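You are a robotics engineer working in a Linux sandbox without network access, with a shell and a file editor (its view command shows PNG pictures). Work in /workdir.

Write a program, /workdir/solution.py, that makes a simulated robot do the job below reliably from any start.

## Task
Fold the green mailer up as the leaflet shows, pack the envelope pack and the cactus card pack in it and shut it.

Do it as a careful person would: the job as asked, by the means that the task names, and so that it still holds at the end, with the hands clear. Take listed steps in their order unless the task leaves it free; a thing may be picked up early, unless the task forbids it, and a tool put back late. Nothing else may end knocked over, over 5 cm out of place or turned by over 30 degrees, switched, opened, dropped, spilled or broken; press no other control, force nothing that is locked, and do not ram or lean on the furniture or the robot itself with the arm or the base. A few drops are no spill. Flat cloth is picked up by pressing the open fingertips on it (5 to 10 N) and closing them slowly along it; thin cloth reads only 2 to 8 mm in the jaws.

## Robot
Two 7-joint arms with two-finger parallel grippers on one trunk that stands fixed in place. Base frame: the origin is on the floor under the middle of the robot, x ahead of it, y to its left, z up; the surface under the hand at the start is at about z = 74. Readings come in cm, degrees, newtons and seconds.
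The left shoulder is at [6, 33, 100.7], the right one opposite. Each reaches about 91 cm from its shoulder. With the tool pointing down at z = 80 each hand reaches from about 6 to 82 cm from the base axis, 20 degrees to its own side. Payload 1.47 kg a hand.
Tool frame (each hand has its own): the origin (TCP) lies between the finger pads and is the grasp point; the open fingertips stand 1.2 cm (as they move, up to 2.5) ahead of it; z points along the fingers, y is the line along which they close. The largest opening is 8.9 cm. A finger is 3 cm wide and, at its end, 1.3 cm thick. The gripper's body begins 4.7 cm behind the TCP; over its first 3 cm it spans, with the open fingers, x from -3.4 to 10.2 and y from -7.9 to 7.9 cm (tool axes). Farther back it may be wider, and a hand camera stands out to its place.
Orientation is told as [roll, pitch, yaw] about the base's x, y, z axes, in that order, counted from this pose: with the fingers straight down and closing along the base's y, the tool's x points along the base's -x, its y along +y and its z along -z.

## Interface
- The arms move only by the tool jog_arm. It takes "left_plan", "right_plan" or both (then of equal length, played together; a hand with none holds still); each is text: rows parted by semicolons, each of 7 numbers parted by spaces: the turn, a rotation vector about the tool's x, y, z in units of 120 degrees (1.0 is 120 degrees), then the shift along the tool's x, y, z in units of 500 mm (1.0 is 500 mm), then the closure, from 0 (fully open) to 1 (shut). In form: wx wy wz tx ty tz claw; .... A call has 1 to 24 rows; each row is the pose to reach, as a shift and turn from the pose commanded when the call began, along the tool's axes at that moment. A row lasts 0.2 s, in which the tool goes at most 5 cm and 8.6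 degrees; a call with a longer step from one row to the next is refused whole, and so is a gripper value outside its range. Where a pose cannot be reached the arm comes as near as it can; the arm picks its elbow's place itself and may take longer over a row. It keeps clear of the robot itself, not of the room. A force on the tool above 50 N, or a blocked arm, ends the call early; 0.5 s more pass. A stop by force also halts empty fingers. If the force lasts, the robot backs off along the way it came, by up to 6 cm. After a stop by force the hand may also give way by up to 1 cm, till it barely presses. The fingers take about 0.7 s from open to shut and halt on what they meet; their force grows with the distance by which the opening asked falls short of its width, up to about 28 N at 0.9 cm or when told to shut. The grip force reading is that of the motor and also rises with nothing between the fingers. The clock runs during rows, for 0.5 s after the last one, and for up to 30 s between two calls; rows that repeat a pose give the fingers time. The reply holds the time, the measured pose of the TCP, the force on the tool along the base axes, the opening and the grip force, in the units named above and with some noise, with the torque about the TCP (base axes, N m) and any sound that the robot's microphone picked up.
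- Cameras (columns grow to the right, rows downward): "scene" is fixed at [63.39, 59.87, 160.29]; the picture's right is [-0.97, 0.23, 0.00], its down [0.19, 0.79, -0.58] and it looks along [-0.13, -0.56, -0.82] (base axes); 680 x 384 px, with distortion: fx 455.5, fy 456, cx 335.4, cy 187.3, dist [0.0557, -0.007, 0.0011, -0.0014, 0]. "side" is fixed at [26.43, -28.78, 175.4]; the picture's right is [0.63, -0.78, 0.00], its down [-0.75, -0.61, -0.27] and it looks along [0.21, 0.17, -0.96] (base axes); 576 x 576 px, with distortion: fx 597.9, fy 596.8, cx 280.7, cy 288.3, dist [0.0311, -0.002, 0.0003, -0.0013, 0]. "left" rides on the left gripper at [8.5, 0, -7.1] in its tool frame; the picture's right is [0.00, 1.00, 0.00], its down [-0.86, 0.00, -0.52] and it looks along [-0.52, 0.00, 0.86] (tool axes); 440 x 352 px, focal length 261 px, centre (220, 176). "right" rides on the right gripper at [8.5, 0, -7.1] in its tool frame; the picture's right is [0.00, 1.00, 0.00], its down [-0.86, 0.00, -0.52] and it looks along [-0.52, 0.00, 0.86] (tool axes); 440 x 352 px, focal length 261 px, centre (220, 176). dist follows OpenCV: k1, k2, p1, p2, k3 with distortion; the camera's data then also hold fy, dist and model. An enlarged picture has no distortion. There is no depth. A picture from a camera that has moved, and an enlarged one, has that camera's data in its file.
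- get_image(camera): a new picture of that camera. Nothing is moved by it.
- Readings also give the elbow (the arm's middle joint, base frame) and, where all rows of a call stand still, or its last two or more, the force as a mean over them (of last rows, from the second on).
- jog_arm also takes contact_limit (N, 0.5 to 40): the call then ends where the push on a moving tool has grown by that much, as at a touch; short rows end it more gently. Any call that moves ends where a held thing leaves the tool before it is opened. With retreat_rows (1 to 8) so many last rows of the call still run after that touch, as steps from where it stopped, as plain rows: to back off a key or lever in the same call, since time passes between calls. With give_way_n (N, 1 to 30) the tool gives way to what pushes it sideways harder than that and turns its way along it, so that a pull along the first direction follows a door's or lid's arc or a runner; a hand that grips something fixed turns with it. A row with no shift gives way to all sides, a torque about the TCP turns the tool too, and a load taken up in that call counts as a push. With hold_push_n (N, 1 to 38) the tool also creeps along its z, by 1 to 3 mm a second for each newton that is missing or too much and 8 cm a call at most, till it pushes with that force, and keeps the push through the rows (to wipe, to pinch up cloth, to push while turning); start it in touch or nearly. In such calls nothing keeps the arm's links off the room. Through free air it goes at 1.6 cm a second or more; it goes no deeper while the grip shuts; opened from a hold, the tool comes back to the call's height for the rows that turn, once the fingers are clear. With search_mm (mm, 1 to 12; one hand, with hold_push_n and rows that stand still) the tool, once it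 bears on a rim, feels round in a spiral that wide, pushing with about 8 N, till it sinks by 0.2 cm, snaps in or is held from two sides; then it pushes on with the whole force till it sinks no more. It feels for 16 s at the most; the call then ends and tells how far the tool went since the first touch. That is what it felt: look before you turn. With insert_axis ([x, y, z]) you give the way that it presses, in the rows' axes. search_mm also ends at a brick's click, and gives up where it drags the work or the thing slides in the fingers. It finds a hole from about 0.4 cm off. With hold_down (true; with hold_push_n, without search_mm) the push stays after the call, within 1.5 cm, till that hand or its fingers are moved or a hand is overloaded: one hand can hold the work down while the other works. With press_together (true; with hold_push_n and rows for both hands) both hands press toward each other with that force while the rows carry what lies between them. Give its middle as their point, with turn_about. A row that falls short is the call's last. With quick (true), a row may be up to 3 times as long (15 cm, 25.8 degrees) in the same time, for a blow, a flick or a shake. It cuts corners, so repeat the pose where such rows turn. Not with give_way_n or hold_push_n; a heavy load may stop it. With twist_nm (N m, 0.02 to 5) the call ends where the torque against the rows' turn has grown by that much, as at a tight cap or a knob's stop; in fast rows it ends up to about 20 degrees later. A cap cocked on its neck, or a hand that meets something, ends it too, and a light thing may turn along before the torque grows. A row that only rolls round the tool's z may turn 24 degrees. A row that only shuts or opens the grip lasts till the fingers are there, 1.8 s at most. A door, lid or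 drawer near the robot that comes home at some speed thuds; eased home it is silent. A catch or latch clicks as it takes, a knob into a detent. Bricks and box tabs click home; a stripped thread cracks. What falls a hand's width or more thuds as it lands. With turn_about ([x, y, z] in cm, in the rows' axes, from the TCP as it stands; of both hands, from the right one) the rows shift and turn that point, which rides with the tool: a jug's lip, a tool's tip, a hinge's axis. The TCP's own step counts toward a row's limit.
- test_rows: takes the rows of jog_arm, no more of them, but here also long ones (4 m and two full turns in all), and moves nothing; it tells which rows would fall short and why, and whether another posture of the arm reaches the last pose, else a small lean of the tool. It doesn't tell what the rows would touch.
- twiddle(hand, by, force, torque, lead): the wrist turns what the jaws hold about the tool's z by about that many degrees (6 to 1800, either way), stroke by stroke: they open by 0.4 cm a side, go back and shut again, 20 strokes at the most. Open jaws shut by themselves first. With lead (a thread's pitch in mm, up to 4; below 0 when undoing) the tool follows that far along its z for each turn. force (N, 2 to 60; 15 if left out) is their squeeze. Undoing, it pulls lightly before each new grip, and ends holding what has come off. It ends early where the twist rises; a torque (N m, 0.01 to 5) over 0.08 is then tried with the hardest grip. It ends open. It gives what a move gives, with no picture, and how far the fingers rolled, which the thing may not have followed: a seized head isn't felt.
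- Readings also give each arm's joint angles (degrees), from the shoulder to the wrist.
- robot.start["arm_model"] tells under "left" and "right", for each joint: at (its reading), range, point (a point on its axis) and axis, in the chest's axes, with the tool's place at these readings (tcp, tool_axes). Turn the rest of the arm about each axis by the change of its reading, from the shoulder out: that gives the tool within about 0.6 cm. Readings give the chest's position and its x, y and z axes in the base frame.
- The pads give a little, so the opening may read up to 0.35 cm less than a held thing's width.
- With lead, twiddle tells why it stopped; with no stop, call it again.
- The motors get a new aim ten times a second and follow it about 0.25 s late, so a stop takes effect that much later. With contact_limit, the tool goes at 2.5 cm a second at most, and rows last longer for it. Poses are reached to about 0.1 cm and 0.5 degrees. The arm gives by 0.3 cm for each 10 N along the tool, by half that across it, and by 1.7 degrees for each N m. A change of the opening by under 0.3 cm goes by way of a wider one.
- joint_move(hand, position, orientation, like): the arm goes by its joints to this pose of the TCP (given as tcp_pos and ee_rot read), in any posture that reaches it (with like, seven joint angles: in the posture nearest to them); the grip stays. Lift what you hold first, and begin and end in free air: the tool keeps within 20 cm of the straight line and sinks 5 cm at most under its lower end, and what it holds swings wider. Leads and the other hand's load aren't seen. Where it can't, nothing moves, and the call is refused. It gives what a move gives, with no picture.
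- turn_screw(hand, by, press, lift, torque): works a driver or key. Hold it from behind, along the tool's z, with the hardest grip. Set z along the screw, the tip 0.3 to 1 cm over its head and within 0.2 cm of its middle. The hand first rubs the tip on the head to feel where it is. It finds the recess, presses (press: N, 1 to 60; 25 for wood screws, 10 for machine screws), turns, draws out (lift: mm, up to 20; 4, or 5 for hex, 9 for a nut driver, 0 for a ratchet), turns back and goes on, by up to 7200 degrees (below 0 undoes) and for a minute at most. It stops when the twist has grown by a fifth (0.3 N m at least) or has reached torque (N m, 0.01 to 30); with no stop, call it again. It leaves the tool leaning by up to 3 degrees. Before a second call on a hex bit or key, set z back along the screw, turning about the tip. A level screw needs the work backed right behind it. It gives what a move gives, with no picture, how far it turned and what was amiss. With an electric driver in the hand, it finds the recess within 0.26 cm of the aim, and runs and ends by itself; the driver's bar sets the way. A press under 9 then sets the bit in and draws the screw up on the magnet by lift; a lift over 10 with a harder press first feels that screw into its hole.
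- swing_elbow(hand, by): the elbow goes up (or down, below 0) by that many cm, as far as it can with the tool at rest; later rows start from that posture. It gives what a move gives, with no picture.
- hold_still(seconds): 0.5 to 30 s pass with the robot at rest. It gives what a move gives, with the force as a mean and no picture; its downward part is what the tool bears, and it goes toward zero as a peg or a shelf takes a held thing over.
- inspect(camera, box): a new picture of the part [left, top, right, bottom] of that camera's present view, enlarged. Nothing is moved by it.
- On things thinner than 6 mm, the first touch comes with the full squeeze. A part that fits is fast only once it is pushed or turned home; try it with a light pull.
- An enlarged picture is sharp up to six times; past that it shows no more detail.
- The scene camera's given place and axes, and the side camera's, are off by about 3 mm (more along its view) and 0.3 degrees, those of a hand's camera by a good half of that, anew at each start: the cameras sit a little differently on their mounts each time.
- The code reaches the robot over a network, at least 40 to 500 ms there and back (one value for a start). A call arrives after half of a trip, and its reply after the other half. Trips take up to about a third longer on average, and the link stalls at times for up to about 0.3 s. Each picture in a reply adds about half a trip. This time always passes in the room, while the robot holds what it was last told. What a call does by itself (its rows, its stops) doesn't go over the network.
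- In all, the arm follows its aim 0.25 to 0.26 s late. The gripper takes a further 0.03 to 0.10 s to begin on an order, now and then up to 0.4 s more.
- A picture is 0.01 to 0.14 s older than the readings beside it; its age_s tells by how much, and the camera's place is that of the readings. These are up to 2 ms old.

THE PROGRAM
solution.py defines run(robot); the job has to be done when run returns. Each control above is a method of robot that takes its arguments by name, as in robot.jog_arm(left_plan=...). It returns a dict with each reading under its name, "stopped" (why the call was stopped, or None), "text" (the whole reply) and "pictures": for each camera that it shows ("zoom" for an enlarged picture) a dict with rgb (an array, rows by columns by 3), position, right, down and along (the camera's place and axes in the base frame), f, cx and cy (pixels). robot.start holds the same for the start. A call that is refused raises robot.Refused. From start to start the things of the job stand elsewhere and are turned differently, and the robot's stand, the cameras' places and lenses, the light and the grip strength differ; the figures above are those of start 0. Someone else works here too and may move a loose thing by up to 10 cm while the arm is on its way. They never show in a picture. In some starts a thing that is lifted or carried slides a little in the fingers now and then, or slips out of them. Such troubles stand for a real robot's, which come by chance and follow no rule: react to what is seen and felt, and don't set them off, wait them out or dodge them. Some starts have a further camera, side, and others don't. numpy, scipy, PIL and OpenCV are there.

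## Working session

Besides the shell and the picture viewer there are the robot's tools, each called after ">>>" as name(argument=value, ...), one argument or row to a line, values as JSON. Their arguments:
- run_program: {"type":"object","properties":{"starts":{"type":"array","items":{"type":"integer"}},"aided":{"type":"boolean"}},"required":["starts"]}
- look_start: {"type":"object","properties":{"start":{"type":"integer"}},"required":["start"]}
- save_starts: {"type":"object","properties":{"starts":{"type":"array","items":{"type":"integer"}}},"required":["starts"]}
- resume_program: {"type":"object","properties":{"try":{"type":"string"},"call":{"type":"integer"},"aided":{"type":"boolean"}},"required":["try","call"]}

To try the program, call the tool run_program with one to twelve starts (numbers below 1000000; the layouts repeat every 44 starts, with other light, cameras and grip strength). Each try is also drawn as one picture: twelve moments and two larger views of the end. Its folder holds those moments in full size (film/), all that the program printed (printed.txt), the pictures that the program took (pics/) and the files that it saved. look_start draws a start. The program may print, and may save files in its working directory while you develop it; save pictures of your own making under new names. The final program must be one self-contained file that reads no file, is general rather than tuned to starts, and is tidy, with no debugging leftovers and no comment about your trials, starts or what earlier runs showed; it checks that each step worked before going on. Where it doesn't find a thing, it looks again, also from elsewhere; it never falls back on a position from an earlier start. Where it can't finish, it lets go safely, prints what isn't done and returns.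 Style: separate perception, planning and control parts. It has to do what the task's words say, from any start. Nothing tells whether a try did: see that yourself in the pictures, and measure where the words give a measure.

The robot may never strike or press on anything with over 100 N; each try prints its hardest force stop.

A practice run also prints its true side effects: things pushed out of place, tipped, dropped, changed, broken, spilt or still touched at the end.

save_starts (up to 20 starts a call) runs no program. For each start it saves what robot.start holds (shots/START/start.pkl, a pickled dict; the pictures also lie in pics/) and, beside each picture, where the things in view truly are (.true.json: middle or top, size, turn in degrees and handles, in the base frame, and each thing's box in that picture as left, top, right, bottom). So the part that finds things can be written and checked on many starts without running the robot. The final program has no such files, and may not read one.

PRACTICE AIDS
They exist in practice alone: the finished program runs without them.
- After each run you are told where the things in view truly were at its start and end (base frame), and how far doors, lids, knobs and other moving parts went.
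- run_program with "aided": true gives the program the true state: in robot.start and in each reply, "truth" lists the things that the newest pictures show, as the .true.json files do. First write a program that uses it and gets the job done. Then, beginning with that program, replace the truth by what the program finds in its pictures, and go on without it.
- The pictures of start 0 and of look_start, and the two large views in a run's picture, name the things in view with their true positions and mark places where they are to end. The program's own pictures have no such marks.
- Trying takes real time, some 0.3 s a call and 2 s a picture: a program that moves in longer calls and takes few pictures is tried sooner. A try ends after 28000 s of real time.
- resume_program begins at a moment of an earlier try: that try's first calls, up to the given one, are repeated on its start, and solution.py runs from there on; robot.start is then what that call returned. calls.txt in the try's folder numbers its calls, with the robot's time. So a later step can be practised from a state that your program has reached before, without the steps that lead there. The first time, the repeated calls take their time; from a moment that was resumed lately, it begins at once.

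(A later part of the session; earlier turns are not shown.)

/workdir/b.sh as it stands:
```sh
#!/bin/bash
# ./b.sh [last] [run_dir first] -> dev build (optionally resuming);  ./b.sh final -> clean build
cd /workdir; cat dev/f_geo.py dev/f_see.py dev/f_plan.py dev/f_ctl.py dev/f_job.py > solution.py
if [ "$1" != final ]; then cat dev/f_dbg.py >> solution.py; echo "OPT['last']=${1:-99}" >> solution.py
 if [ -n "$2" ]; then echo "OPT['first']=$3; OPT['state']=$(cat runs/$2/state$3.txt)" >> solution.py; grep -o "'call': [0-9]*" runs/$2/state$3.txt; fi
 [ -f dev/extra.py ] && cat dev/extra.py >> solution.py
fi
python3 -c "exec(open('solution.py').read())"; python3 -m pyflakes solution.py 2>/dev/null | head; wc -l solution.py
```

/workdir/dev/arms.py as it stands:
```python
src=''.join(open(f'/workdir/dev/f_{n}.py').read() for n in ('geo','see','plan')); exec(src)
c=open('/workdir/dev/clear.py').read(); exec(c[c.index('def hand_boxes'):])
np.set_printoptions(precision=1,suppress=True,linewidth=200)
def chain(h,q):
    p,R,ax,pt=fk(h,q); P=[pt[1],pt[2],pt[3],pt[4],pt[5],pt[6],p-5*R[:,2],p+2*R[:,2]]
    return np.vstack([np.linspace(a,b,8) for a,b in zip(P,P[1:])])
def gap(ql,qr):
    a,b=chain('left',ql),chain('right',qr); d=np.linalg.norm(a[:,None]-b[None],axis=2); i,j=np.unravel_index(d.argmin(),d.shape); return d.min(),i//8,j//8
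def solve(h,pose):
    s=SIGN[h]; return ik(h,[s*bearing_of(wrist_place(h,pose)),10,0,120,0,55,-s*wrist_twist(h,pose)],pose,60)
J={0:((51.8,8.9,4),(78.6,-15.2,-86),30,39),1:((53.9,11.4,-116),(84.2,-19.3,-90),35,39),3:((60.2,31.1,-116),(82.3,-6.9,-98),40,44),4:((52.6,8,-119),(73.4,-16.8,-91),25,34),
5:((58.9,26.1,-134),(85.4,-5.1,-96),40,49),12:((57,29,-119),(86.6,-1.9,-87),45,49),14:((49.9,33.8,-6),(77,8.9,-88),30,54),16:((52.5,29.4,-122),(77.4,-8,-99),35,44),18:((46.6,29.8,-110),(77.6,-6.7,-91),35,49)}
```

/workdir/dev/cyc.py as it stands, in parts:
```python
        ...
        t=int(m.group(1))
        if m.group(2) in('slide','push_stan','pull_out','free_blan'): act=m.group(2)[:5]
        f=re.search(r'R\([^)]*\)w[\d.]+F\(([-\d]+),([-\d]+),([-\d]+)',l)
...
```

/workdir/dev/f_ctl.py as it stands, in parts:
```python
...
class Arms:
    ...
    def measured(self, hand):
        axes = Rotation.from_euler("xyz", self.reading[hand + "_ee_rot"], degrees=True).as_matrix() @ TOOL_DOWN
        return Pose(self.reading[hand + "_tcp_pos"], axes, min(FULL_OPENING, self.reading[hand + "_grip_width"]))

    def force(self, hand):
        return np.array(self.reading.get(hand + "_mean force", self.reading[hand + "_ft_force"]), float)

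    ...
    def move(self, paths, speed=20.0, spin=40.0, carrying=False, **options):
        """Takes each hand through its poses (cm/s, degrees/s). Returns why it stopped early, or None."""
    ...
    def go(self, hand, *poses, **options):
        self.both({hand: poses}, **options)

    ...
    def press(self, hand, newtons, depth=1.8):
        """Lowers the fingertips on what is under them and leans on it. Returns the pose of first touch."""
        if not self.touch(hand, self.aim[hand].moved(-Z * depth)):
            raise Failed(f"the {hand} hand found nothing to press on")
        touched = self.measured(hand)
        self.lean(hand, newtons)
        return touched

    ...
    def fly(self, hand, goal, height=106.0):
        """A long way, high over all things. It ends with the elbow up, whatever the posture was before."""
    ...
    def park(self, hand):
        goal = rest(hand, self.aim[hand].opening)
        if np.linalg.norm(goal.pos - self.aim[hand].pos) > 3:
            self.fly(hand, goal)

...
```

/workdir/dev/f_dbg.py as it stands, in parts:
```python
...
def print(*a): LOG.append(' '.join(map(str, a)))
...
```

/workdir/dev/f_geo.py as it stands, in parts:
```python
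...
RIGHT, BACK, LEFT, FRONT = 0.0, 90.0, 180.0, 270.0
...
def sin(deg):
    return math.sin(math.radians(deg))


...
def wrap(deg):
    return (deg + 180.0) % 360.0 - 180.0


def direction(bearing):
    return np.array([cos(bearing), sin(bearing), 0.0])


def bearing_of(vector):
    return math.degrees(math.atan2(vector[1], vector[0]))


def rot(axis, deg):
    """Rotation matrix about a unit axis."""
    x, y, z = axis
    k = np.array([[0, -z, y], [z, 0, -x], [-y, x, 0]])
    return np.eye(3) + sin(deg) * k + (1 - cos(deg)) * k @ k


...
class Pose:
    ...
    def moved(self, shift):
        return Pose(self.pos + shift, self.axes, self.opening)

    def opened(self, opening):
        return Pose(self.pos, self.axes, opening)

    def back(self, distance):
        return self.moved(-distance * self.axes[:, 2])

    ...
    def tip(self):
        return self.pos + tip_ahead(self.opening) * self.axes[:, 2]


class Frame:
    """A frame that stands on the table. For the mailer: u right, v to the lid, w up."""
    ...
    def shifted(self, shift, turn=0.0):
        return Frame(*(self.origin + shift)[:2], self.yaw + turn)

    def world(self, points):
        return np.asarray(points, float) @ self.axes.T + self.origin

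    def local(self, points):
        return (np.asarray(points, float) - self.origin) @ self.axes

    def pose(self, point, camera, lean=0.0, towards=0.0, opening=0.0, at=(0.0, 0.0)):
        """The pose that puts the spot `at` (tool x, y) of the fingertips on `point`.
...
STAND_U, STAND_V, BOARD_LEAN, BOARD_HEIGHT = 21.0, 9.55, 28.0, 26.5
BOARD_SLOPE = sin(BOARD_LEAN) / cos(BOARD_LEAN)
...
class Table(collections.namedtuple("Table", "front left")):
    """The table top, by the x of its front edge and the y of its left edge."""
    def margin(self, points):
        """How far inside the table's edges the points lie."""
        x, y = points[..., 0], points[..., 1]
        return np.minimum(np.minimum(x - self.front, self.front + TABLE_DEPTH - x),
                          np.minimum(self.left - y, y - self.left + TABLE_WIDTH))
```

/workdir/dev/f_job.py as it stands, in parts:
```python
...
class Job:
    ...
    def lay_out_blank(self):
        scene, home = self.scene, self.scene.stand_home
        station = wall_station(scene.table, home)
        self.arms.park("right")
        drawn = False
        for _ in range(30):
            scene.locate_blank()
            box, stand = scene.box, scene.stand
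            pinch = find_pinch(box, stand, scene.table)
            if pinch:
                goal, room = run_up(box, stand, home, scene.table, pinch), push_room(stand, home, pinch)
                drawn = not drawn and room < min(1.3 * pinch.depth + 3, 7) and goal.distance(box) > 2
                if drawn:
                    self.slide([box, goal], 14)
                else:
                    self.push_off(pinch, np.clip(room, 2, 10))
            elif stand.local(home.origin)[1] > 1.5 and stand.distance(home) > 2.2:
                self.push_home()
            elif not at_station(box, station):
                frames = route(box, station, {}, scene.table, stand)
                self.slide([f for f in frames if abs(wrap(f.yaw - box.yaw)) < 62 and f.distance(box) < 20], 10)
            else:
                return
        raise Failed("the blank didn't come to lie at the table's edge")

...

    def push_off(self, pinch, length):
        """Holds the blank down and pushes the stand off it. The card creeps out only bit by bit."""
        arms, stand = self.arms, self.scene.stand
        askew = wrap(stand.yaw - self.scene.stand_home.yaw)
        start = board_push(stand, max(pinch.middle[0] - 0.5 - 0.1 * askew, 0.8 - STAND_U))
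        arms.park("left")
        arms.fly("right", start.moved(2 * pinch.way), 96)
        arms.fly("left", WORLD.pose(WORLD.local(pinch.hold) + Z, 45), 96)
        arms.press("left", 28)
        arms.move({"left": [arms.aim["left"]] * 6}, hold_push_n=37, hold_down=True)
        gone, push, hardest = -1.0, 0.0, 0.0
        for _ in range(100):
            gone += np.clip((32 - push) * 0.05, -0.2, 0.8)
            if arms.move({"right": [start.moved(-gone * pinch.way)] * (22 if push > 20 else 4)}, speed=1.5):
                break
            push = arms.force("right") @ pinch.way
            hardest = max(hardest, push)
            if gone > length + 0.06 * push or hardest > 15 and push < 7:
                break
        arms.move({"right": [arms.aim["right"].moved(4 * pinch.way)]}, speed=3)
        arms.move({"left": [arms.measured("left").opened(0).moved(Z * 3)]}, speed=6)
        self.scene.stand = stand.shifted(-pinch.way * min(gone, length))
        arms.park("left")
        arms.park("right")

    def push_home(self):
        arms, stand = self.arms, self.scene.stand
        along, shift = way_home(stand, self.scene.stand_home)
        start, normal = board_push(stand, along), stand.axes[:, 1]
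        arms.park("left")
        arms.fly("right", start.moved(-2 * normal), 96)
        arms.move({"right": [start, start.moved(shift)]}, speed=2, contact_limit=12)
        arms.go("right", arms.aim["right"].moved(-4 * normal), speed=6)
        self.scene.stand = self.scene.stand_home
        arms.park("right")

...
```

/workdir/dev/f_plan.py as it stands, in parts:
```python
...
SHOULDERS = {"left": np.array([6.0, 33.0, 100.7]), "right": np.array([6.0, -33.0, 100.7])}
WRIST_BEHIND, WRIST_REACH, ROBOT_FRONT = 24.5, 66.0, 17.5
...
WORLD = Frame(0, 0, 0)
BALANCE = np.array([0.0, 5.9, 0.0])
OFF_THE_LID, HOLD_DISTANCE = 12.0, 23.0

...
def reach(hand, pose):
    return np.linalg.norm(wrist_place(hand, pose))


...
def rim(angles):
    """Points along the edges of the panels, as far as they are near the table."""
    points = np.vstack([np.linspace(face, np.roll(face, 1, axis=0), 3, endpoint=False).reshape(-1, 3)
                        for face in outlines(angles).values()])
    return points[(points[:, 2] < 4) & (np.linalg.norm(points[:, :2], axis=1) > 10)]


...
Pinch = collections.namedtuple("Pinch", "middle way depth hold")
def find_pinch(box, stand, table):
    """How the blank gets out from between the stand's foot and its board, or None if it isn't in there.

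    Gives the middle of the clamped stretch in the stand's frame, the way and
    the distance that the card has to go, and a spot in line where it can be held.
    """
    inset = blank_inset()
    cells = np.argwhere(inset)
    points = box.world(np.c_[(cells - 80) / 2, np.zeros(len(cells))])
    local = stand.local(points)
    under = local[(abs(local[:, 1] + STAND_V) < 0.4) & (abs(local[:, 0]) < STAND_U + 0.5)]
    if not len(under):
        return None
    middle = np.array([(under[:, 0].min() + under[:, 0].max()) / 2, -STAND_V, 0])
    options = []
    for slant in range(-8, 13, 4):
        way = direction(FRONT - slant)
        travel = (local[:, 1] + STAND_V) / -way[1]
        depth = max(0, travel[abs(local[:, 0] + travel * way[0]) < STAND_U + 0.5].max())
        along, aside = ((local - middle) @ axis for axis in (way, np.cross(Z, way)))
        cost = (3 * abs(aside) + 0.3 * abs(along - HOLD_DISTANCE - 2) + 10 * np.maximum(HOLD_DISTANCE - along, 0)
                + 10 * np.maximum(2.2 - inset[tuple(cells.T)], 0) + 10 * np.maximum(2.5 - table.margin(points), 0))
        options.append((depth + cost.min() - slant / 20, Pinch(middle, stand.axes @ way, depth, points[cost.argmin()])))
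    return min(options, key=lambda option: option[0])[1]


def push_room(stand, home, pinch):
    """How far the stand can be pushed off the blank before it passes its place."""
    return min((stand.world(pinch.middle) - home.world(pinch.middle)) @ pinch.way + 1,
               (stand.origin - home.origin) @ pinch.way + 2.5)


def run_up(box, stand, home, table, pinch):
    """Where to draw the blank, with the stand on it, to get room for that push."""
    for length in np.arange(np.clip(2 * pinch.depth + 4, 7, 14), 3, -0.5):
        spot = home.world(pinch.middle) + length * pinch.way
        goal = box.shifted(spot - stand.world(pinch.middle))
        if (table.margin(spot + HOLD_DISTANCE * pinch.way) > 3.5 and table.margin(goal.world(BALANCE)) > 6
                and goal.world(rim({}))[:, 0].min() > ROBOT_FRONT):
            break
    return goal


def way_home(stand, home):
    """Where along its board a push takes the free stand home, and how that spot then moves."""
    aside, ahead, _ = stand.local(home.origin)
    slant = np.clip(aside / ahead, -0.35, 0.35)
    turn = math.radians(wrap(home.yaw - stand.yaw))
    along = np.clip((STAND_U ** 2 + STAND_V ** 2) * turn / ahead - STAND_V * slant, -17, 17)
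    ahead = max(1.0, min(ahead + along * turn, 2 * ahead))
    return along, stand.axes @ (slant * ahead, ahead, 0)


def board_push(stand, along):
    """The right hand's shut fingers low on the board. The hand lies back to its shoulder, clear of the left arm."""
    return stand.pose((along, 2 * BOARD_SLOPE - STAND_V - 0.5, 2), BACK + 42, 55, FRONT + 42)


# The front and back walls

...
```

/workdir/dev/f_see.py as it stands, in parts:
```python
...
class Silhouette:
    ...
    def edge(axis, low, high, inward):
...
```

```bash
cd /workdir; for s in 3 16 14 12; do echo == $s; python3 dev/cyc.py runs/050_start$s/log.txt 14 | cut -c1-170; done
```

```text
== 3
   4       F 0 stand 82.4,-6.5|-98 E 75.9,15.6 box|-116 rel -18 E@box 7.2,20.8 lid 0.0-1.1,rw 1.1-3.7
  60       F 0 stand 82.1,-7.0|-98 E 75.6,15.1 box|-122 rel -24 E@box 7.5,20.4 lid 0.0-0.8,rw 0.8-3.8
  84 slide F 0 stand 80.6,-3.7|-95 E 72.9,18.1 box|-119 rel -24 E@box 7.3,20.3 lid 0.0-1.0,rw 1.0-3.9
 188       F27 stand 85.6,-4.4|-90 E 76.0,16.6 box|-123 rel -33 E@box 7.2,20.7 lid 0.0-1.3,rw 1.3-3.0
 211 slide F 0 stand 84.7,-2.6|-85 E 73.4,17.5 box|-122 rel -37 E@box 6.9,20.4 lid 0.0-1.8,rw 1.8-3.4
 264       F16 stand 86.9,-3.4|-84 E 75.2,16.5 box|-130 rel -46 E@box 7.4,19.8 lid 0.0-1.2,rw 1.2-3.5
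 284 slide F 0 stand 86.5,-2.7|-83 E 74.5,17.0 box|-131 rel -48 E@box 7.0,19.8 lid 0.0-1.8,rw 1.8-3.5
 339       F16 stand 88.2,-2.8|-84 E 76.5,17.1 box|-137 rel -53 E@box 7.8,19.5 lid 0.0-0.7,rw 0.7-3.4
 363 slide F 0 stand 87.3,-1.7|-82 E 74.9,17.8 box|-136 rel -54 E@box 7.6,19.4 lid 0.0-1.1,rw 1.1-3.6
 420       F16 stand 88.1,-1.5|-85 E 76.8,18.6 box|-138 rel -53 E@box 8.0,18.9 lid 0.0-0.5,rw 0.5-4.0
 436 slide F 0 stand 86.6,-0.3|-81 E 73.9,18.9 box|-133 rel -52 E@box 7.5,18.7 lid 0.0-1.2,rw 1.2-4.4
 492       F18 stand 87.7,-0.0|-83 E 75.7,19.7 box|-134 rel -51 E@box 7.9,18.5 lid 0.0-0.6,rw 0.6-4.5
 510 slide F 0 stand 87.4,0.1|-82 E 75.0,19.6 box|-133 rel -51 E@box 7.7,18.4 lid 0.0-0.8,rw 0.8-4.6
 561       F21 stand 88.3,0.3|-85 E 77.0,20.4 box|-134 rel -49 E@box 7.4,18.4 lid 0.0-1.3,rw 1.3-4.8
== 16
   4       F 0 stand 77.8,-7.9|-99 E 71.7,14.3 box|-122 rel -23 E@box 2.9,24.2 tuck 0.0-5.3
  54       F 1 stand 77.8,-7.9|-99 E 71.7,14.3 box|-125 rel -26 E@box 2.8,23.7 tuck 0.0-5.6
  78 slide F 0 stand 71.1,-0.7|-92 E 62.3,20.6 box|-119 rel -27 E@box 2.5,23.2 lid 0.0-0.3,tuck 0.3-5.9
 338       F28 stand 76.0,-4.1|-104 E 71.8,18.6 box|-118 rel -14 E@box 2.2,28.3 tuck 0.0-1.7
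 370 slide F 0 stand 72.8,-3.3|-98 E 66.3,18.8 box|-113 rel -15 E@box 1.1,28.3 tuck 0.0-1.6
 445       F22 stand 80.6,-4.0|-92 E 71.8,17.3 box|-112 rel -20 E@box 1.2,32.3 
 478 slide F 0 stand 80.8,-4.1|-93 E 72.4,17.4 box|-79 rel 14 E@box 17.6,26.6 
 502 slide F 0 stand 80.8,-4.0|-92 E 72.0,17.3 box|-29 rel 63 E@box 27.7,9.1 
 521 slide F 0 stand 80.7,-3.9|-93 E 72.3,17.6 box|-7 rel 86 E@box 28.7,0.4 
== 14
   4       F 0 stand 76.7,8.9|-88 E 66.4,29.6 box|-6 rel 82 E@box 16.9,-2.5 ri 0.0-3.1
  68       F 0 stand 76.9,8.9|-89 E 67.0,29.7 box|-6 rel 83 E@box 17.4,-2.3 ri 0.0-3.3
  94 slide F 0 stand 69.4,12.8|-85 E 58.1,32.9 box|-1 rel 84 E@box 17.2,-2.1 ri 0.0-3.4
 289       F28 stand 77.7,14.7|-84 E 66.0,34.6 box|2 rel 86 E@box 19.7,-2.1 ri 0.0-3.3
 316 slide F 0 stand 75.0,13.7|-78 E 61.3,32.3 box|9 rel 87 E@box 19.5,-2.0 ri 0.0-3.4
 350       F 3 stand 75.3,13.8|-78 E 61.6,32.4 box|9 rel 87 E@box 19.8,-2.0 ri 0.0-3.4
 375 slide F 0 stand 75.5,12.7|-76 E 61.2,30.8 box|14 rel 90 E@box 19.3,-2.3 ri 0.0-3.2
 406       F 4 stand 75.6,12.8|-77 E 61.6,31.1 box|14 rel 91 E@box 19.8,-2.0 ri 0.0-3.4
 433 slide F 0 stand 75.1,12.5|-75 E 60.4,30.3 box|16 rel 91 E@box 19.1,-2.0 ri 0.0-3.4
 556       F28 stand 76.8,11.7|-81 E 64.1,30.9 box|18 rel 99 E@box 21.0,-2.6 ri 0.0-2.8
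 583 slide F 0 stand 74.8,11.6|-79 E 61.4,30.4 box|19 rel 98 E@box 20.5,-2.4 ri 0.0-3.0
 904       F31 stand 78.1,12.0|-84 E 66.4,31.9 box|25 rel 109 E@box 21.6,-4.3 ri 0.4-1.1
 932 slide F 0 stand 73.8,11.9|-78 E 60.1,30.5 box|26 rel 104 E@box 21.2,-3.7 ri 0.0-1.7
1039       F28 stand 77.9,11.9|-83 E 65.9,31.6 box|29 rel 112 E@box 24.1,-5.4 
== 12
   4       F 0 stand 86.7,-1.9|-88 E 76.4,18.8 box|-119 rel -31 E@box -0.5,22.0 lid 0.0-2.7,tuck 2.7-9.6
  76       F 0 stand 86.9,-2.2|-87 E 76.3,18.3 box|-119 rel -32 E@box 0.0,22.1 lid 0.0-2.5,tuck 2.5-9.1
 104 slide F 0 stand 83.8,0.8|-83 E 71.8,20.5 box|-114 rel -31 E@box -0.0,22.0 lid 0.0-2.7,tuck 2.7-9.1
 381       F30 stand 89.6,1.0|-83 E 77.6,20.7 box|-112 rel -29 E@box -1.0,25.1 tuck 0.0-7.5
 409 slide F 0 stand 85.3,2.2|-77 E 71.3,20.5 box|-106 rel -29 E@box -0.7,24.9 tuck 0.0-7.7
    h:814 < go:817 < fly:870 < push_off:1188 < lay_out_blank:1161 Failed('the left arm was stopped: out of reach')
 429       F 0 stand 85.4,2.5|-77 E 71.4,20.8 box|-106 rel -29 E@box -1.0,25.0 tuck 0.0-7.8
 457 slide F 0 stand 86.2,1.8|-74 E 71.2,19.4 box|-103 rel -29 E@box -0.9,25.2 tuck 0.0-7.4
    h:814 < go:817 < fly:870 < push_off:1188 < lay_out_blank:1161 Failed('the left arm was stopped: out of reach')
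 478       F 0 stand 86.1,1.8|-73 E 70.8,19.1 box|-103 rel -30 E@box -0.6,24.8 tuck 0.0-7.7
    7 < travel:850 < fly:871 < push_off:1188 < lay_out_blank:1161 Failed('the left arm was stopped: out of reach')
 504       F 0 stand 85.9,1.8|-73 E 70.6,19.1 box|-103 rel -30 E@box -0.5,24.6 tuck 0.0-8.0
    h:814 < go:817 < fly:870 < push_off:1188 < lay_out_blank:1161 Failed('the left arm was stopped: out of reach')
```

```bash
cd /workdir && sed -n '/#### 2/,$p' runs/050_start3/log.txt | grep -v "fit call\|stand err" | cut -c1-175 | head -75
```

```text
#### 2 laying out the blank call 45 t=66
  * pinch t=69 way 160 depth 8.9 middle 2.0 hold [14.5 -2. ] dist 24
50 73s slide:1174 L(0.0,-0.0,1.1)w8.9 GM(62.8,32.5,74.2|-123/1) 
51 75s slide:1175 L(0.3,-0.0,0.3)w8.9 
56 83s slide:1177 L(0.6,-3.5,0.1)w8.9F(0,-3,4)q-4,25,1,124,-0,31,-36 GM(58.7,34.3,74.1|-119) stopped in row 13 (left hand): the force on the tool passed its limit at 50 N (the
57 84s slide:1178 L(0.7,-3.7,2.8)w8.9 
  * pinch t=88 way 163 depth 9.2 middle 2.1 hold [14.5 -3. ] dist 25
64 93s push_off:1187 R(9.1,19.1,21.0)w7.4 ML(80.8,-3.7,87.3|-95) 
67 100s push_off:1188 L(14.9,-3.0,1.0)w0.0 GM(59.2,34.5,74.2|-120/1) 
68 102s push_off:1189 L(15.2,-3.0,0.2)w0.0 
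73 109s push_off:1190 L(15.0,-2.8,0.1)w0.0F(5,-13,36) 
74 112s push_off:1194 L(15.0,-2.8,0.1)w0.0F(4,-12,36) R(8.5,20.9,1.8)w0.0 
75 114s push_off:1194 L(15.1,-2.9,0.2)w0.0F(4,-11,35) R(8.4,21.3,2.2)w0.0F(1,-4,1) 
76 116s push_off:1194 L(15.2,-2.8,0.1)w0.0F(2,-7,36) R(8.5,21.3,2.3)w0.0F(3,-9,5) GM(59.8,34.6,74.2|-120/1) ML(81.5,-3.5,87.3|-95) 
77 117s push_off:1194 L(15.1,-3.0,0.0)w0.0F(1,-2,35) R(8.7,21.3,2.4)w0.0F(6,-14,7) 
78 119s push_off:1194 L(15.1,-3.0,0.2)w0.0F(-1,2,35) R(8.5,21.5,2.3)w0.0F(8,-19,9) GM(60.3,34.6,74.2|-119/1) ML(82.4,-3.3,87.3|-94) 
79 124s push_off:1194 L(15.1,-3.1,0.2)w0.0F(-2,5,36) R(8.4,21.5,2.4)w0.0F(8,-21,9) ML(83.0,-3.2,87.3|-94) 
80 130s push_off:1194 L(15.2,-2.9,0.1)w0.0F(-3,8,35) R(8.2,21.7,2.5)w0.0F(8,-24,8) GM(60.8,34.5,74.2|-119/1) 
81 135s push_off:1194 L(15.3,-2.9,0.2)w0.0F(-4,10,35) R(8.2,21.7,2.4)w0.0F(9,-25,9) ML(83.7,-3.1,87.3|-94) 
82 140s push_off:1194 L(15.2,-3.0,0.2)w0.0F(-4,10,36) R(8.2,21.9,2.4)w0.0F(10,-26,10) 
83 145s push_off:1194 L(15.3,-3.0,0.1)w0.0F(-4,11,36) R(8.1,22.0,2.5)w0.0F(9,-26,9) ML(84.3,-3.1,87.3|-93) 
84 150s push_off:1194 L(15.3,-3.1,0.1)w0.0F(-4,13,35) R(8.2,22.1,2.5)w0.0F(10,-27,9) GM(61.4,34.4,74.2|-119/1) 
85 155s push_off:1194 L(15.4,-3.2,0.1)w0.0F(-4,14,36) R(8.1,22.1,2.4)w0.0F(9,-26,9) ML(85.0,-3.1,87.3|-92) 
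86 160s push_off:1194 L(15.4,-3.3,0.1)w0.0F(-4,15,36) R(8.1,22.1,2.5)w0.0F(10,-27,10) 
87 165s push_off:1194 L(15.5,-3.2,0.1)w0.0F(-4,16,35) R(7.7,22.3,2.5)w0.0F(9,-25,9) GM(61.9,34.3,74.2|-120/1) ML(85.7,-3.1,87.3|-92) 
88 170s push_off:1194 L(15.6,-3.3,0.1)w0.0F(-4,16,35) R(7.5,22.4,2.4)w0.0F(9,-27,10) 
89 175s push_off:1194 L(15.6,-3.4,0.1)w0.0F(-4,16,35) R(7.6,22.5,2.5)w0.0F(8,-27,10) ML(86.3,-3.1,87.3|-91) 
90 177s push_off:1200 L(15.6,-3.5,0.1)w0.0F(-2,13,40) R(9.1,20.4,1.9)w0.0 
91 178s push_off:1201 L(15.8,-3.7,0.2)w0.0 
95 185s push_off:1204 R(8.5,20.5,30.5)w0.0 ML(86.0,-3.7,87.3|-90) 
96 188s push_off:1204 R(75.8,15.3,29.8)w0.0 GM(62.6,33.9,74.2|-123/1) 
  * pinch t=193 way 168 depth 9.3 middle 1.7 hold [18.  -1.5] dist 25
101 196s slide:1174 L(-0.0,-0.2,30.9)w8.9 GM(63.2,33.7,74.3|-125/1) 
103 199s slide:1175 L(0.0,-0.7,0.3)w8.9 
108 207s slide:1177 L(0.8,-2.2,0.3)w8.9F(-1,-2,4)q-2,27,1,120,-2,32,-36 GM(59.2,34.0,74.2|-120) stopped in row 12 (left hand): the force on the tool passed its limit at 50 N (
109 208s slide:1178 L(1.0,-2.3,3.1)w8.9 
111 211s look:968 L(6.7,-1.4,43.6)w8.9 GM(59.7,34.1,74.3|-122/1) 
  * pinch t=212 way 173 depth 9.6 middle 1.7 hold [18.5 -1. ] dist 25
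116 218s push_off:1187 R(7.7,19.4,20.6)w0.0 GM(60.4,34.3,74.3|-124/1) ML(84.9,-2.8,87.3|-85) 
118 222s push_off:1188 L(19.6,-0.7,20.8)w8.9 GM(60.9,34.5,74.3|-125/1) 
120 225s push_off:1189 L(19.9,-0.7,0.3)w0.0 
121 227s push_off:1189 L(19.9,-0.7,0.1)w0.0F(3,-6,16) GM(61.4,34.5,74.3|-126/1) 
124 231s push_off:1190 L(20.0,-0.6,0.0)w0.0F(5,-13,36) 
125 234s push_off:1194 L(20.0,-0.6,0.0)w0.0F(5,-12,35) R(6.7,20.3,2.0)w0.0 ML(85.2,-3.3,87.3|-85) 
126 236s push_off:1194 L(20.0,-0.6,0.2)w0.0F(3,-9,35) R(6.3,20.5,2.4)w0.0F(4,-4,4) GM(61.9,34.3,74.3|-127/1) 
127 237s push_off:1194 L(20.0,-0.7,0.0)w0.0F(1,-5,35) R(6.4,20.5,2.5)w0.0F(7,-7,6) ML(86.0,-3.0,87.3|-84) 
128 239s push_off:1194 L(20.0,-0.7,0.1)w0.0F(-2,-1,35) R(6.4,20.6,2.5)w0.0F(10,-13,8) GM(62.4,34.4,74.3|-126/1) 
129 241s push_off:1194 L(20.0,-0.6,0.1)w0.0F(-4,4,35) R(6.3,20.7,2.5)w0.0F(13,-17,9) ML(86.8,-2.6,87.3|-84) 
130 246s push_off:1194 L(20.0,-0.7,0.1)w0.0F(-6,8,35) R(6.2,20.7,2.6)w0.0F(12,-19,10) GM(63.0,34.5,74.3|-125/1) 
131 249s push_off:1200 L(20.0,-0.8,0.1)w0.0F(-6,6,38) R(8.5,18.6,1.8)w0.0 ML(87.3,-2.6,87.3|-84) 
132 250s push_off:1201 L(19.9,-0.5,0.5)w0.0 
135 254s push_off:1203 L(15.0,-25.7,29.9)w0.0 GM(63.5,34.6,74.3|-127/1) 
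137 260s push_off:1204 R(75.5,22.4,30.0)w0.0 GM(64.2,34.7,74.3|-129/1) 
140 264s look:968 L(10.6,-3.8,43.5)w8.9 GM(64.8,34.9,74.3|-130/1) 
  * pinch t=264 way 174 depth 11.3 middle 1.8 hold [19.5  1. ] dist 23
143 269s slide:1174 L(0.8,-0.3,1.2)w8.9 GM(65.5,35.1,74.3|-132/1) 
144 271s slide:1175 L(0.7,-0.5,0.4)w8.9 
146 274s slide:1175 L(0.7,-0.4,0.2)w8.9F(2,-1,9) lid=-3 bw=3 
150 279s slide:1177 L(1.3,-1.1,0.3)w8.9F(-0,-1,2)q-4,33,2,109,-3,36,-40 GM(63.6,35.1,74.2|-130/1) stopped in row 8 (left hand): the force on the tool passed its limit at 50 N 
151 280s slide:1178 L(1.4,-1.1,3.0)w8.9 lid=1 bw=0 
153 284s look:968 L(10.8,-2.4,43.3)w8.9 GM(64.1,35.3,74.3|-131/1) 
  * pinch t=285 way 175 depth 11.9 middle 1.8 hold [19.5  0.5] dist 23
156 288s push_off:1186 L(18.5,-24.5,30.8)w8.9 GM(64.6,35.5,74.3|-132/1) 
158 292s push_off:1187 R(8.7,19.0,20.6)w0.0 GM(65.2,35.7,74.3|-133/1) ML(86.7,-2.5,87.3|-83) 
160 297s push_off:1188 L(20.8,1.0,20.7)w8.9 GM(65.8,35.9,74.3|-135/1) 
162 300s push_off:1189 L(21.1,0.9,0.2)w0.0 
164 303s push_off:1189 L(21.1,1.2,0.2)w0.0F(5,-7,22) GM(66.3,36.0,74.3|-136/1) 
167 307s push_off:1190 L(20.9,1.2,0.1)w0.0F(7,-13,36) 
168 310s push_off:1194 L(21.2,1.2,0.2)w0.0F(7,-12,36) R(7.8,20.0,1.8)w0.0 ML(87.2,-2.5,87.3|-82) 
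169 312s push_off:1194 L(21.0,1.2,0.2)w0.0F(5,-9,35) R(7.2,20.3,2.0)w0.0F(5,-4,3) 
170 314s push_off:1194 L(21.1,1.2,0.1)w0.0F(3,-6,35) R(7.3,20.2,2.2)w0.0F(8,-8,4) GM(66.8,36.0,74.4|-135/2) 
171 316s push_off:1194 L(21.2,1.2,0.0)w0.0F(-1,-1,35) R(7.2,20.4,2.1)w0.0F(12,-11,7) ML(87.9,-2.3,87.3|-83) 
172 318s push_off:1194 L(21.2,1.1,-0.0)w0.0F(-4,3,36) R(7.2,20.3,2.3)w0.0F(16,-17,8) GM(67.3,36.2,74.3|-134/1) 
173 323s push_off:1194 L(21.0,1.2,0.1)w0.0F(-6,6,35) R(6.9,20.5,2.1)w0.0F(14,-18,8) ML(88.4,-2.2,87.3|-84) 
174 325s push_off:1200 L(21.1,1.2,0.1)w0.0F(-6,5,35) R(9.4,19.0,2.0)w0.0 
```

```bash
cd /workdir && grep -n -B6 "!!!!" runs/050_start12/log.txt | grep -v "fit call\|stand err" | cut -c1-260 | head -14; echo; awk '/pinch t=3[12][0-9]/{f=1} f' runs/050_start14/log.txt | grep -v "fit call\|stand err" | cut -c1-150 | head -24; sed -n 1,200p dev/clear.py | grep -n "def hand_boxes" -A14
```

```text
114-161 409s slide:1178 L(0.9,8.1,2.0)w8.9 GM(47.1,26.7,74.1|-106) 
117-  * pinch t=412 way -179 depth 4.2 middle 3.9 hold [9.5 3.5] dist 25
118-168 419s push_off:1187 R(1.5,24.8,20.6)w0.0 ML(85.5,2.5,87.3|-77) 
119-171 423s push_off:1188 L(9.9,3.4,13.1)w4.4q15,1,7,128,0,50,67 left hand out of reach, approached as far as the arm can: row 2 (row 2: the arm would meet the other arm; shor
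120:!!!! both:814 < go:817 < fly:870 < push_off:1188 < lay_out_blank:1161 Failed('the left arm was stopped: out of reach')
--
132-193 457s slide:1178 L(0.3,9.0,2.8)w8.8 
135-  * pinch t=461 way -176 depth 4.3 middle 4.0 hold [10.   3.5] dist 25
136-200 467s push_off:1187 R(1.2,24.6,20.6)w2.0 ML(86.1,1.9,87.3|-73) 
137-203 472s push_off:1188 L(10.1,3.6,14.7)w4.5q15,2,10,124,-1,53,70 left hand out of reach, approached as far as the arm can: row 2 (row 2: the arm would meet the other arm; shor
138:!!!! both:814 < go:817 < fly:870 < push_off:1188 < lay_out_blank:1161 Failed('the left arm was stopped: out of reach')
--
146-  * pinch t=488 way -175 depth 4.7 middle 3.9 hold [10.   3.5] dist 24
147-  REFUSED joint_move it found no way there; nothing moved

  * pinch t=321 way 180 depth 1.4 middle 1.7 hold [-5.  1.] dist 26
141 328s push_off:1187 R(18.7,-2.4,20.7)w0.0 ML(74.8,13.7,87.3|-78) 
145 334s push_off:1189 L(-5.2,1.1,0.2)w0.0 
149 340s push_off:1190 L(-5.2,1.0,0.1)w0.0F(-13,4,37) 
150 343s push_off:1194 L(-5.2,1.2,0.2)w0.0F(-12,4,35) R(20.1,-2.6,2.2)w0.0F(-3,0,1) 
151 344s push_off:1194 R(19.9,-2.7,2.2)w0.0q47,74,14,56,47,-7,-59 stopped in row 3 (left hand): the force on the tool passed its limit at 50 N (the re
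152 346s push_off:1200 R(15.9,-2.1,2.2)w0.0 
153 348s push_off:1201 L(-5.8,1.0,3.1)w0.0 
154 350s push_off:1203 L(-5.9,0.9,29.5)w0.0 ML(75.5,13.7,87.3|-78) 
  * pinch t=361 way 180 depth 1.7 middle 1.7 hold [-4.   0.5] dist 24
163 365s slide:1174 L(-0.1,9.1,30.8)w8.9 GM(42.2,30.9,74.1|10) 
165 369s slide:1175 L(-0.5,9.2,0.2)w8.9F(-1,-0,4) 
168 373s slide:1177 L(-0.8,9.1,0.0)w8.9F(4,5,14) GM(41.9,28.3,74.1|14) 
169 374s slide:1178 L(-1.3,8.8,0.8)w8.9q-9,0,3,159,1,20,93 stopped in row 2 (left hand): the held thing left the tool; the commanded pose is now the m
170 375s slide:1178 L(-0.9,9.1,3.1)w8.9 
  * pinch t=381 way -178 depth 1.6 middle 1.6 hold [-4.   1.5] dist 24
177 387s push_off:1187 R(18.2,-2.4,20.7)w0.0 ML(75.5,12.8,87.3|-76) 
181 393s push_off:1189 L(-4.5,1.7,0.2)w0.0 
184 398s push_off:1190 L(-4.5,1.5,0.2)w0.0F(-14,6,37) 
185 401s push_off:1194 L(-4.4,1.7,0.1)w0.0F(-12,6,36) R(19.7,-2.7,1.9)w0.0F(-4,-0,2) 
186 402s push_off:1194 L(-4.4,1.6,0.2)w0.0F(-1,1,4)q6,-2,2,160,-0,22,53 R(19.6,-2.9,2.1)w0.0q35,74,12,61,-53,-10,33 stopped in row 3 (left hand): the 
187 405s push_off:1200 L(-4.4,1.6,0.2)w0.0F(-0,1,3) R(15.8,-2.0,1.8)w0.0 
188 406s push_off:1201 L(-4.4,1.5,3.0)w0.0 
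  * pinch t=418 way -179 depth 1.8 middle 1.5 hold [-5.5  2. ] dist 26
4:def hand_boxes(opening):
5-    a,h=tip_ahead(opening),opening/2
6-    B={}
7-    for s,n in ((1,'+'),(-1,'-')):
8-        for name,x,y0,y1,z0,z1 in (('pad',1.5,h,h+.65,a-.9,a),('finger',1.5,h,h+1.25,a-4,a-.9),('joint',1.5,h+.2,h+2,a-5.2,a-4),
9-                              ('link',1.5,h+.6,h+3.3,a-6.6,a-5.2),('knuckle',.7,5,8.3,-8.6,-4.3)):
10-            B[name+n]=((-x,min(s*y0,s*y1),z0),(x,max(s*y0,s*y1),z1))
11-    B['body']=((-3.4,-5,-12),(3.4,5,-4.7))
12-    B['camera']=((7,-2.3,-10.1),(10.3,2.3,-6.2))
13-    B['stalk']=((3.4,-1,-12),(7,1,-9))
14-    B['backbox']=((-5.7,-1.8,-12),(-3.4,1.8,-7.9))
15-    B['wrist']=((-4.5,-4.5,-28),(4.5,4.5,-12))
16-    return B
17-def poly_points(P,step=.3):
18-    """points on a planar polygon"""
```

```bash
cd /workdir && sed -n 119p runs/050_start12/log.txt | cut -c1-400; cat > /tmp/a.py <<'EOF'
exec(open('/workdir/dev/arms.py').read())
box=Frame(47.1,26.7,-106); stand=Frame(85.3,2.2,-77); tb=Table(45,49)
p=find_pinch(box,stand,tb); print(p, stand.world(p.middle))
P=board_push(stand,p.middle[0]-1.5).moved(2*p.way)
qr=solve('right',P)[0]; print(np.array(qr), P.tip())
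for h in (13,1):
    H=WORLD.pose(WORLD.local(box.world((9.9,3.4,h))),45); ql=solve('left',H)[0]; print(H.tip(),np.array(ql),gap(ql,qr))
print(chain('right',qr)[::8]); print(chain('left',ql)[::8])
EOF
python3 /tmp/a.py; ls runs/050_start12/pics | head -50 | tr '\n' ' '; sed -n 160,175p runs/050_start12/calls.txt | cut -c1-160
```

```text
171 423s push_off:1188 L(9.9,3.4,13.1)w4.4q15,1,7,128,0,50,67 left hand out of reach, approached as far as the arm can: row 2 (row 2: the arm would meet the other arm; shor
Pinch(middle=array([-17.2,  -9.6,   0. ]), way=array([-1., -0.,  0.]), depth=np.float64(4.2672037441308115), hold=array([48.3, 16.5, 74. ])) [72.1 16.8 74. ]
[ 14.6  71.3  38.   75.2  13.9  -9.5 -56.9] [70.3 18.4 76. ]
[47.6 16.2 87. ] [ 21.9   1.3  -0.  128.1  -0.   50.6  66.9] (np.float64(14.55460700636341), np.int64(6), np.int64(4))
[47.6 16.2 75. ] [ 21.9  15.7  -0.  133.3  -0.   31.   66.9] (np.float64(14.55898144760973), np.int64(5), np.int64(4))
[[  6.  -33.  100.7]
 [ 32.9 -26.  110.1]
 [ 33.3 -22.5 106.2]
 [ 51.    1.9  88.2]
 [ 51.    1.9  88.2]
 [ 62.2   6.7  86. ]
 [ 66.8  13.4  80.3]]
[[  6.   33.  100.7]
 [ 13.4  30.  128.9]
 [ 18.1  28.2 127.5]
 [ 40.6  19.1 102.1]
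 [ 40.6  19.1 102.1]
 [ 47.6  16.2  92.4]
 [ 47.6  16.2  82.4]]
000_left.json 000_left.png 000_right.json 000_right.png 000_scene.json 000_scene.png 000_side.json 000_side.png 006_left.json 006_left.png 007_right.json 007_right.png 014_right.json 014_right.png 026_right.json 026_right.png 031_right.json 031_right.png 036_right.json 036_right.png 039_right.json 039_right.png 044_right.json 044_right.png 047_right.json 047_right.png 052_right.json 052_right.png 056_right.json 056_right.png 068_right.json 068_right.png 075_left.json 075_left.png 094_left.json 094_left.png 190_left.json 190_left.png 204_left.json 204_left.png 224_left.json 224_left.png 238_left.json 238_left.png 258_left.json 258_left.png 280_left.json 280_left.png 160 407.7 s jog_arm
161 408.6 s jog_arm
162 410.4 s jog_arm
163 411.7 s joint_move
164 412.5 s jog_arm
165 412.5 s get_image
166 414.9 s joint_move
167 415.7 s jog_arm
168 418.6 s joint_move
169 420.7 s jog_arm
170 422.2 s joint_move
171 423.2 s jog_arm
172 424.2 s jog_arm
173 425.9 s jog_arm
174 427.6 s jog_arm
175 429.2 s jog_arm
```

```bash
cd /workdir && python3 - <<'EOF'
p=open('dev/f_plan.py').read()
a=p.index('    options = []\n    for slant in range(-8, 13, 4):'); b=p.index('def push_room')
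p=p[:a]+'''    options = []
    for slant in range(-6, 15, 4):
        way = direction(FRONT - slant)
        travel = (local[:, 1] + STAND_V) / -way[1]
        depth = max(0, travel[abs(local[:, 0] + travel * way[0]) < STAND_U + 0.5].max())
        along = (local - middle) @ way
        cost = (3 * abs((local - middle) @ np.cross(Z, way)) + 0.3 * along
                + 10 * np.maximum(hold_distance(stand.world(middle), stand.axes @ way) - along, 0)
                + 10 * np.maximum(2.2 - inset[tuple(cells.T)], 0) + 10 * np.maximum(2.0 - table.margin(points), 0))
        options.append((depth + cost.min(), Pinch(middle, stand.axes @ way, depth, points[cost.argmin()])))
    return min(options, key=lambda option: option[0])[1]


def hold_distance(spot, way):
    """How far along that way the left hand has to be, if the right arm is to reach the spot beside it."""
    return max(21.0, ARMS_APART / max(0.4, sin(bearing_of(SHOULDERS["right"] - spot) - bearing_of(way))))


'''+p[b:]
a=p.index('def run_up'); b=p.index('def way_home')
p=p[:a]+'''def run_up(box, stand, home, table, pinch):
    """The shift by which to draw the blank, with the stand on it, to get room for that push."""
    way, room = home.axes @ direction(FRONT - 12), push_room(stand, home, pinch)
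    for length in np.arange(np.clip(1.5 * pinch.depth + 4, 6, 12) - room, 0, -0.5):
        spot, goal = stand.world(pinch.middle) + length * way, box.shifted(length * way)
        if (min(table.margin(spot + hold_distance(spot, way) * way), table.margin(pinch.hold + length * way) + 1) > 3
                and table.margin(goal.world(BALANCE)) > 6 and goal.world(rim({}))[:, 0].min() > ROBOT_FRONT):
            return length * way
    return np.zeros(3)


def drift(stand, home):
    """How far the stand is to the left of where pushes on its board's face can bring it home from."""
    aside, ahead, _ = stand.local(home.origin)
    return aside - 0.2 * max(ahead, 0)


'''+p[b:]
a=p.index('# The front and back walls')
p=p[:a]+'''def edge_push(stand):
    """The left hand's shut fingers with their flank on the board's left edge."""
    return stand.pose((-STAND_U - 1.1, 4 * BOARD_SLOPE - STAND_V + 1.5, 3.2), BACK - 10, 58, FRONT - 10)


'''+p[a:]
p=p.replace("OFF_THE_LID, HOLD_DISTANCE = 12.0, 23.0","OFF_THE_LID, ARMS_APART = 12.0, 17.0")
open('dev/f_plan.py','w').write(p)

j=open('dev/f_job.py').read()
a=j.index('            if pinch:\n                goal, room'); b=j.index('            elif stand.local(home.origin)[1] > 1.5')
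j=j[:a]+'''            if drift(stand, home) > 2:
                self.push_aside()
            elif pinch:
                shift, room = run_up(box, stand, home, scene.table, pinch), push_room(stand, home, pinch)
                drawn = not drawn and room < min(1.3 * pinch.depth + 2, 6) and np.linalg.norm(shift) > 1.5
                if drawn:
                    self.draw(pinch, shift)
                else:
                    self.push_off(pinch, np.clip(room, 2, 10))
'''+j[b:]
a=j.index('    def push_off(self'); b=j.index('    def push_home')
j=j[:a]+'''    def pin(self, pinch):
        self.arms.fly("left", WORLD.pose(WORLD.local(pinch.hold) + Z, 45), 96)
        self.arms.press("left", 26)

    def unpin(self):
        self.arms.move({"left": [self.arms.measured("left").opened(0).moved(Z * 3)]}, speed=6)

    def draw(self, pinch, shift):
        """Draws the blank toward the robot, and the stand with it."""
        arms, flex = self.arms, 1.8 * shift / np.linalg.norm(shift)
        self.pin(pinch)
        for _ in range(3):
            if arms.move({"left": [arms.aim["left"].moved((shift + flex) / 3)]}, speed=1.5, hold_push_n=28):
                break
        self.unpin()
        self.scene.stand = self.scene.stand.shifted(0.8 * shift)

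    def push_off(self, pinch, length):
        """Holds the blank down and pushes the stand off it. The card creeps out only bit by bit."""
        arms, stand = self.arms, self.scene.stand
        askew = wrap(stand.yaw - self.scene.stand_home.yaw)
        start = board_push(stand, max(pinch.middle[0] - 0.5 - 0.1 * askew, 0.8 - STAND_U))
        arms.park("left")
        arms.fly("right", start.moved(2 * pinch.way), 96)
        self.pin(pinch)
        taut = arms.aim["left"].moved(0.06 * (arms.force("left") @ pinch.way + 11) * pinch.way)
        arms.move({"left": [taut] * 6}, speed=1.5, hold_push_n=35, hold_down=True)
        gone, push, hardest = -1.0, 0.0, 0.0
        for _ in range(120):
            gone += np.clip((31 - push) * 0.05, -0.2, 0.8)
            if arms.move({"right": [start.moved(-gone * pinch.way)] * (22 if push > 20 else 4)}, speed=1.5):
                break
            push = arms.force("right") @ pinch.way
            hardest = max(hardest, push)
            if gone > length + 0.05 * push or hardest > 15 and push < 7:
                break
        arms.move({"right": [arms.aim["right"].moved(4 * pinch.way)]}, speed=3)
        self.unpin()
        self.scene.stand = stand.shifted(-pinch.way * min(gone, length))
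        arms.park("left")
        arms.park("right")

    def push_aside(self):
        """Pushes the stand to the right by its board's edge."""
        arms, stand = self.arms, self.scene.stand
        start, right = edge_push(stand), stand.axes[:, 0]
        shift = drift(stand, self.scene.stand_home) * right
        arms.fly("left", start.moved(-2.5 * right), 96)
        arms.move({"left": [start.moved(shift)]}, speed=2, contact_limit=12)
        arms.go("left", arms.aim["left"].moved(-2 * right).back(4), speed=6)
        self.scene.stand = stand.shifted(shift)

'''+j[b:]
open('dev/f_job.py','w').write(j)
EOF
cat > dev/pz2.py <<'EOF'
exec(open('/workdir/dev/arms.py').read())
for s,(b,st,e,L) in J.items():
    box,home,tb=Frame(*b),Frame(*st),Table(e,L); stand=home
    for k in range(2):
        p=find_pinch(box,stand,tb)
        if not p: break
        sh=run_up(box,stand,home,tb,p); P0=p.hold+sh; turn=.4*np.linalg.norm(sh)
        def mv(F): return Frame(*(P0+rot(Z,turn)@(F.origin+sh-P0))[:2],F.yaw+turn)
        box,stand=mv(box),mv(stand); dr=drift(stand,home); p=find_pinch(box,stand,tb)
        if not p: break
        H=WORLD.pose(WORLD.local(p.hold),45); P=board_push(stand,max(p.middle[0]-.5,.8-21))
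        ql,qr=solve('left',H)[0],solve('right',P)[0]; room=push_room(stand,home,p)
        print(s,'drag %.1f drift %.1f room %.1f slant %.0f depth %.1f mid %.1f'%(np.linalg.norm(sh),dr,room,wrap(stand.yaw+270-bearing_of(p.way)),p.depth,p.middle[0]+21),'hold',box.local(p.hold)[:2],'m %.0f dist %.0f'%(tb.margin(p.hold),np.linalg.norm(p.hold-stand.world(p.middle))),'reach %.0f %.0f..%.0f e%.0f'%(reach('left',H),reach('right',P),reach('right',P.moved(-p.way*min(8,room))),reach('left',edge_push(stand))),'gap %.1f'%gap(ql,qr)[0])
        stand=stand.shifted(-p.way*min(10,room)); box=box.shifted(-p.way*min(10,room)*.3)
EOF
python3 dev/pz2.py; sed -i "s/in('slide','push_stan','pull_out','free_blan')/in('slide','draw','push_off','push_asid','push_home')/; s/act=m.group(2)\[:5\]/act=m.group(2).replace('push_','')[:5]/" dev/cyc.py; ./b.sh 2
```

```text
0 drag 9.2 drift 3.3 room 10.1 slant 14 depth 4.1 mid 0.1 hold [-8.5  1. ] m 4 dist 25 reach 36 47..53 e41 gap 18.9
1 drag 10.5 drift 3.9 room 11.4 slant 14 depth 6.4 mid 4.5 hold [ 9.5 -2.5] m 2 dist 28 reach 41 49..56 e47 gap 18.1
3 drag 11.0 drift 3.6 room 11.9 slant 14 depth 7.7 mid 1.9 hold [10.5  0.5] m 6 dist 21 reach 40 58..63 e43 gap 17.6
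3 drag 4.1 drift 4.7 room 5.3 slant 10 depth 0.7 mid -0.2 hold [10.  5.] m 9 dist 23 reach 44 63..66 e49 gap 19.3
4 drag 11.0 drift 3.9 room 11.9 slant 14 depth 17.0 mid 8.8 hold [11.5 -8.5] m 4 dist 25 reach 36 38..45 e36 gap 17.8
4 drag 9.9 drift 7.7 room 11.4 slant 14 depth 10.0 mid 6.7 hold [ 8. -3.] m 4 dist 26 reach 34 41..48 e35 gap 18.1
5 drag 11.0 drift 3.6 room 11.9 slant 14 depth 6.6 mid 7.0 hold [7.5 5. ] m 7 dist 21 reach 43 57..62 e44 gap 17.8
5 drag 3.8 drift 4.5 room 5.8 slant 14 depth 0.0 mid 3.5 hold [2.5 8. ] m 12 dist 23 reach 47 64..68 e50 gap 18.7
12 drag 4.0 drift 1.2 room 5.0 slant 14 depth 7.8 mid 4.6 hold [11.5  0.5] m 3 dist 25 reach 44 62..66 e49 gap 19.0
12 drag 4.9 drift 2.6 room 4.9 slant 14 depth 4.3 mid 4.0 hold [10.  3.] m 2 dist 25 reach 43 63..67 e49 gap 19.0
14 drag 9.5 drift 3.1 room 10.4 slant 10 depth 4.3 mid 1.3 hold [-4. -3.] m 6 dist 21 reach 30 62..67 e34 gap 16.9
16 drag 10.8 drift 3.5 room 11.5 slant 10 depth 5.3 mid 2.7 hold [10.   4.5] m 6 dist 21 reach 37 54..59 e39 gap 16.6
18 drag 7.2 drift 2.3 room 8.2 slant 14 depth 2.8 mid 0.4 hold [9.  4.5] m 6 dist 21 reach 37 54..59 e39 gap 18.6
1628 solution.py
```

```bash
cd /workdir && sed -i 's/WORLD.local(pinch.hold) + Z, 45), 96)/WORLD.local(pinch.hold) + Z, 75), 96)/' dev/f_job.py && ./b.sh 2
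```

```text
1628 solution.py
```

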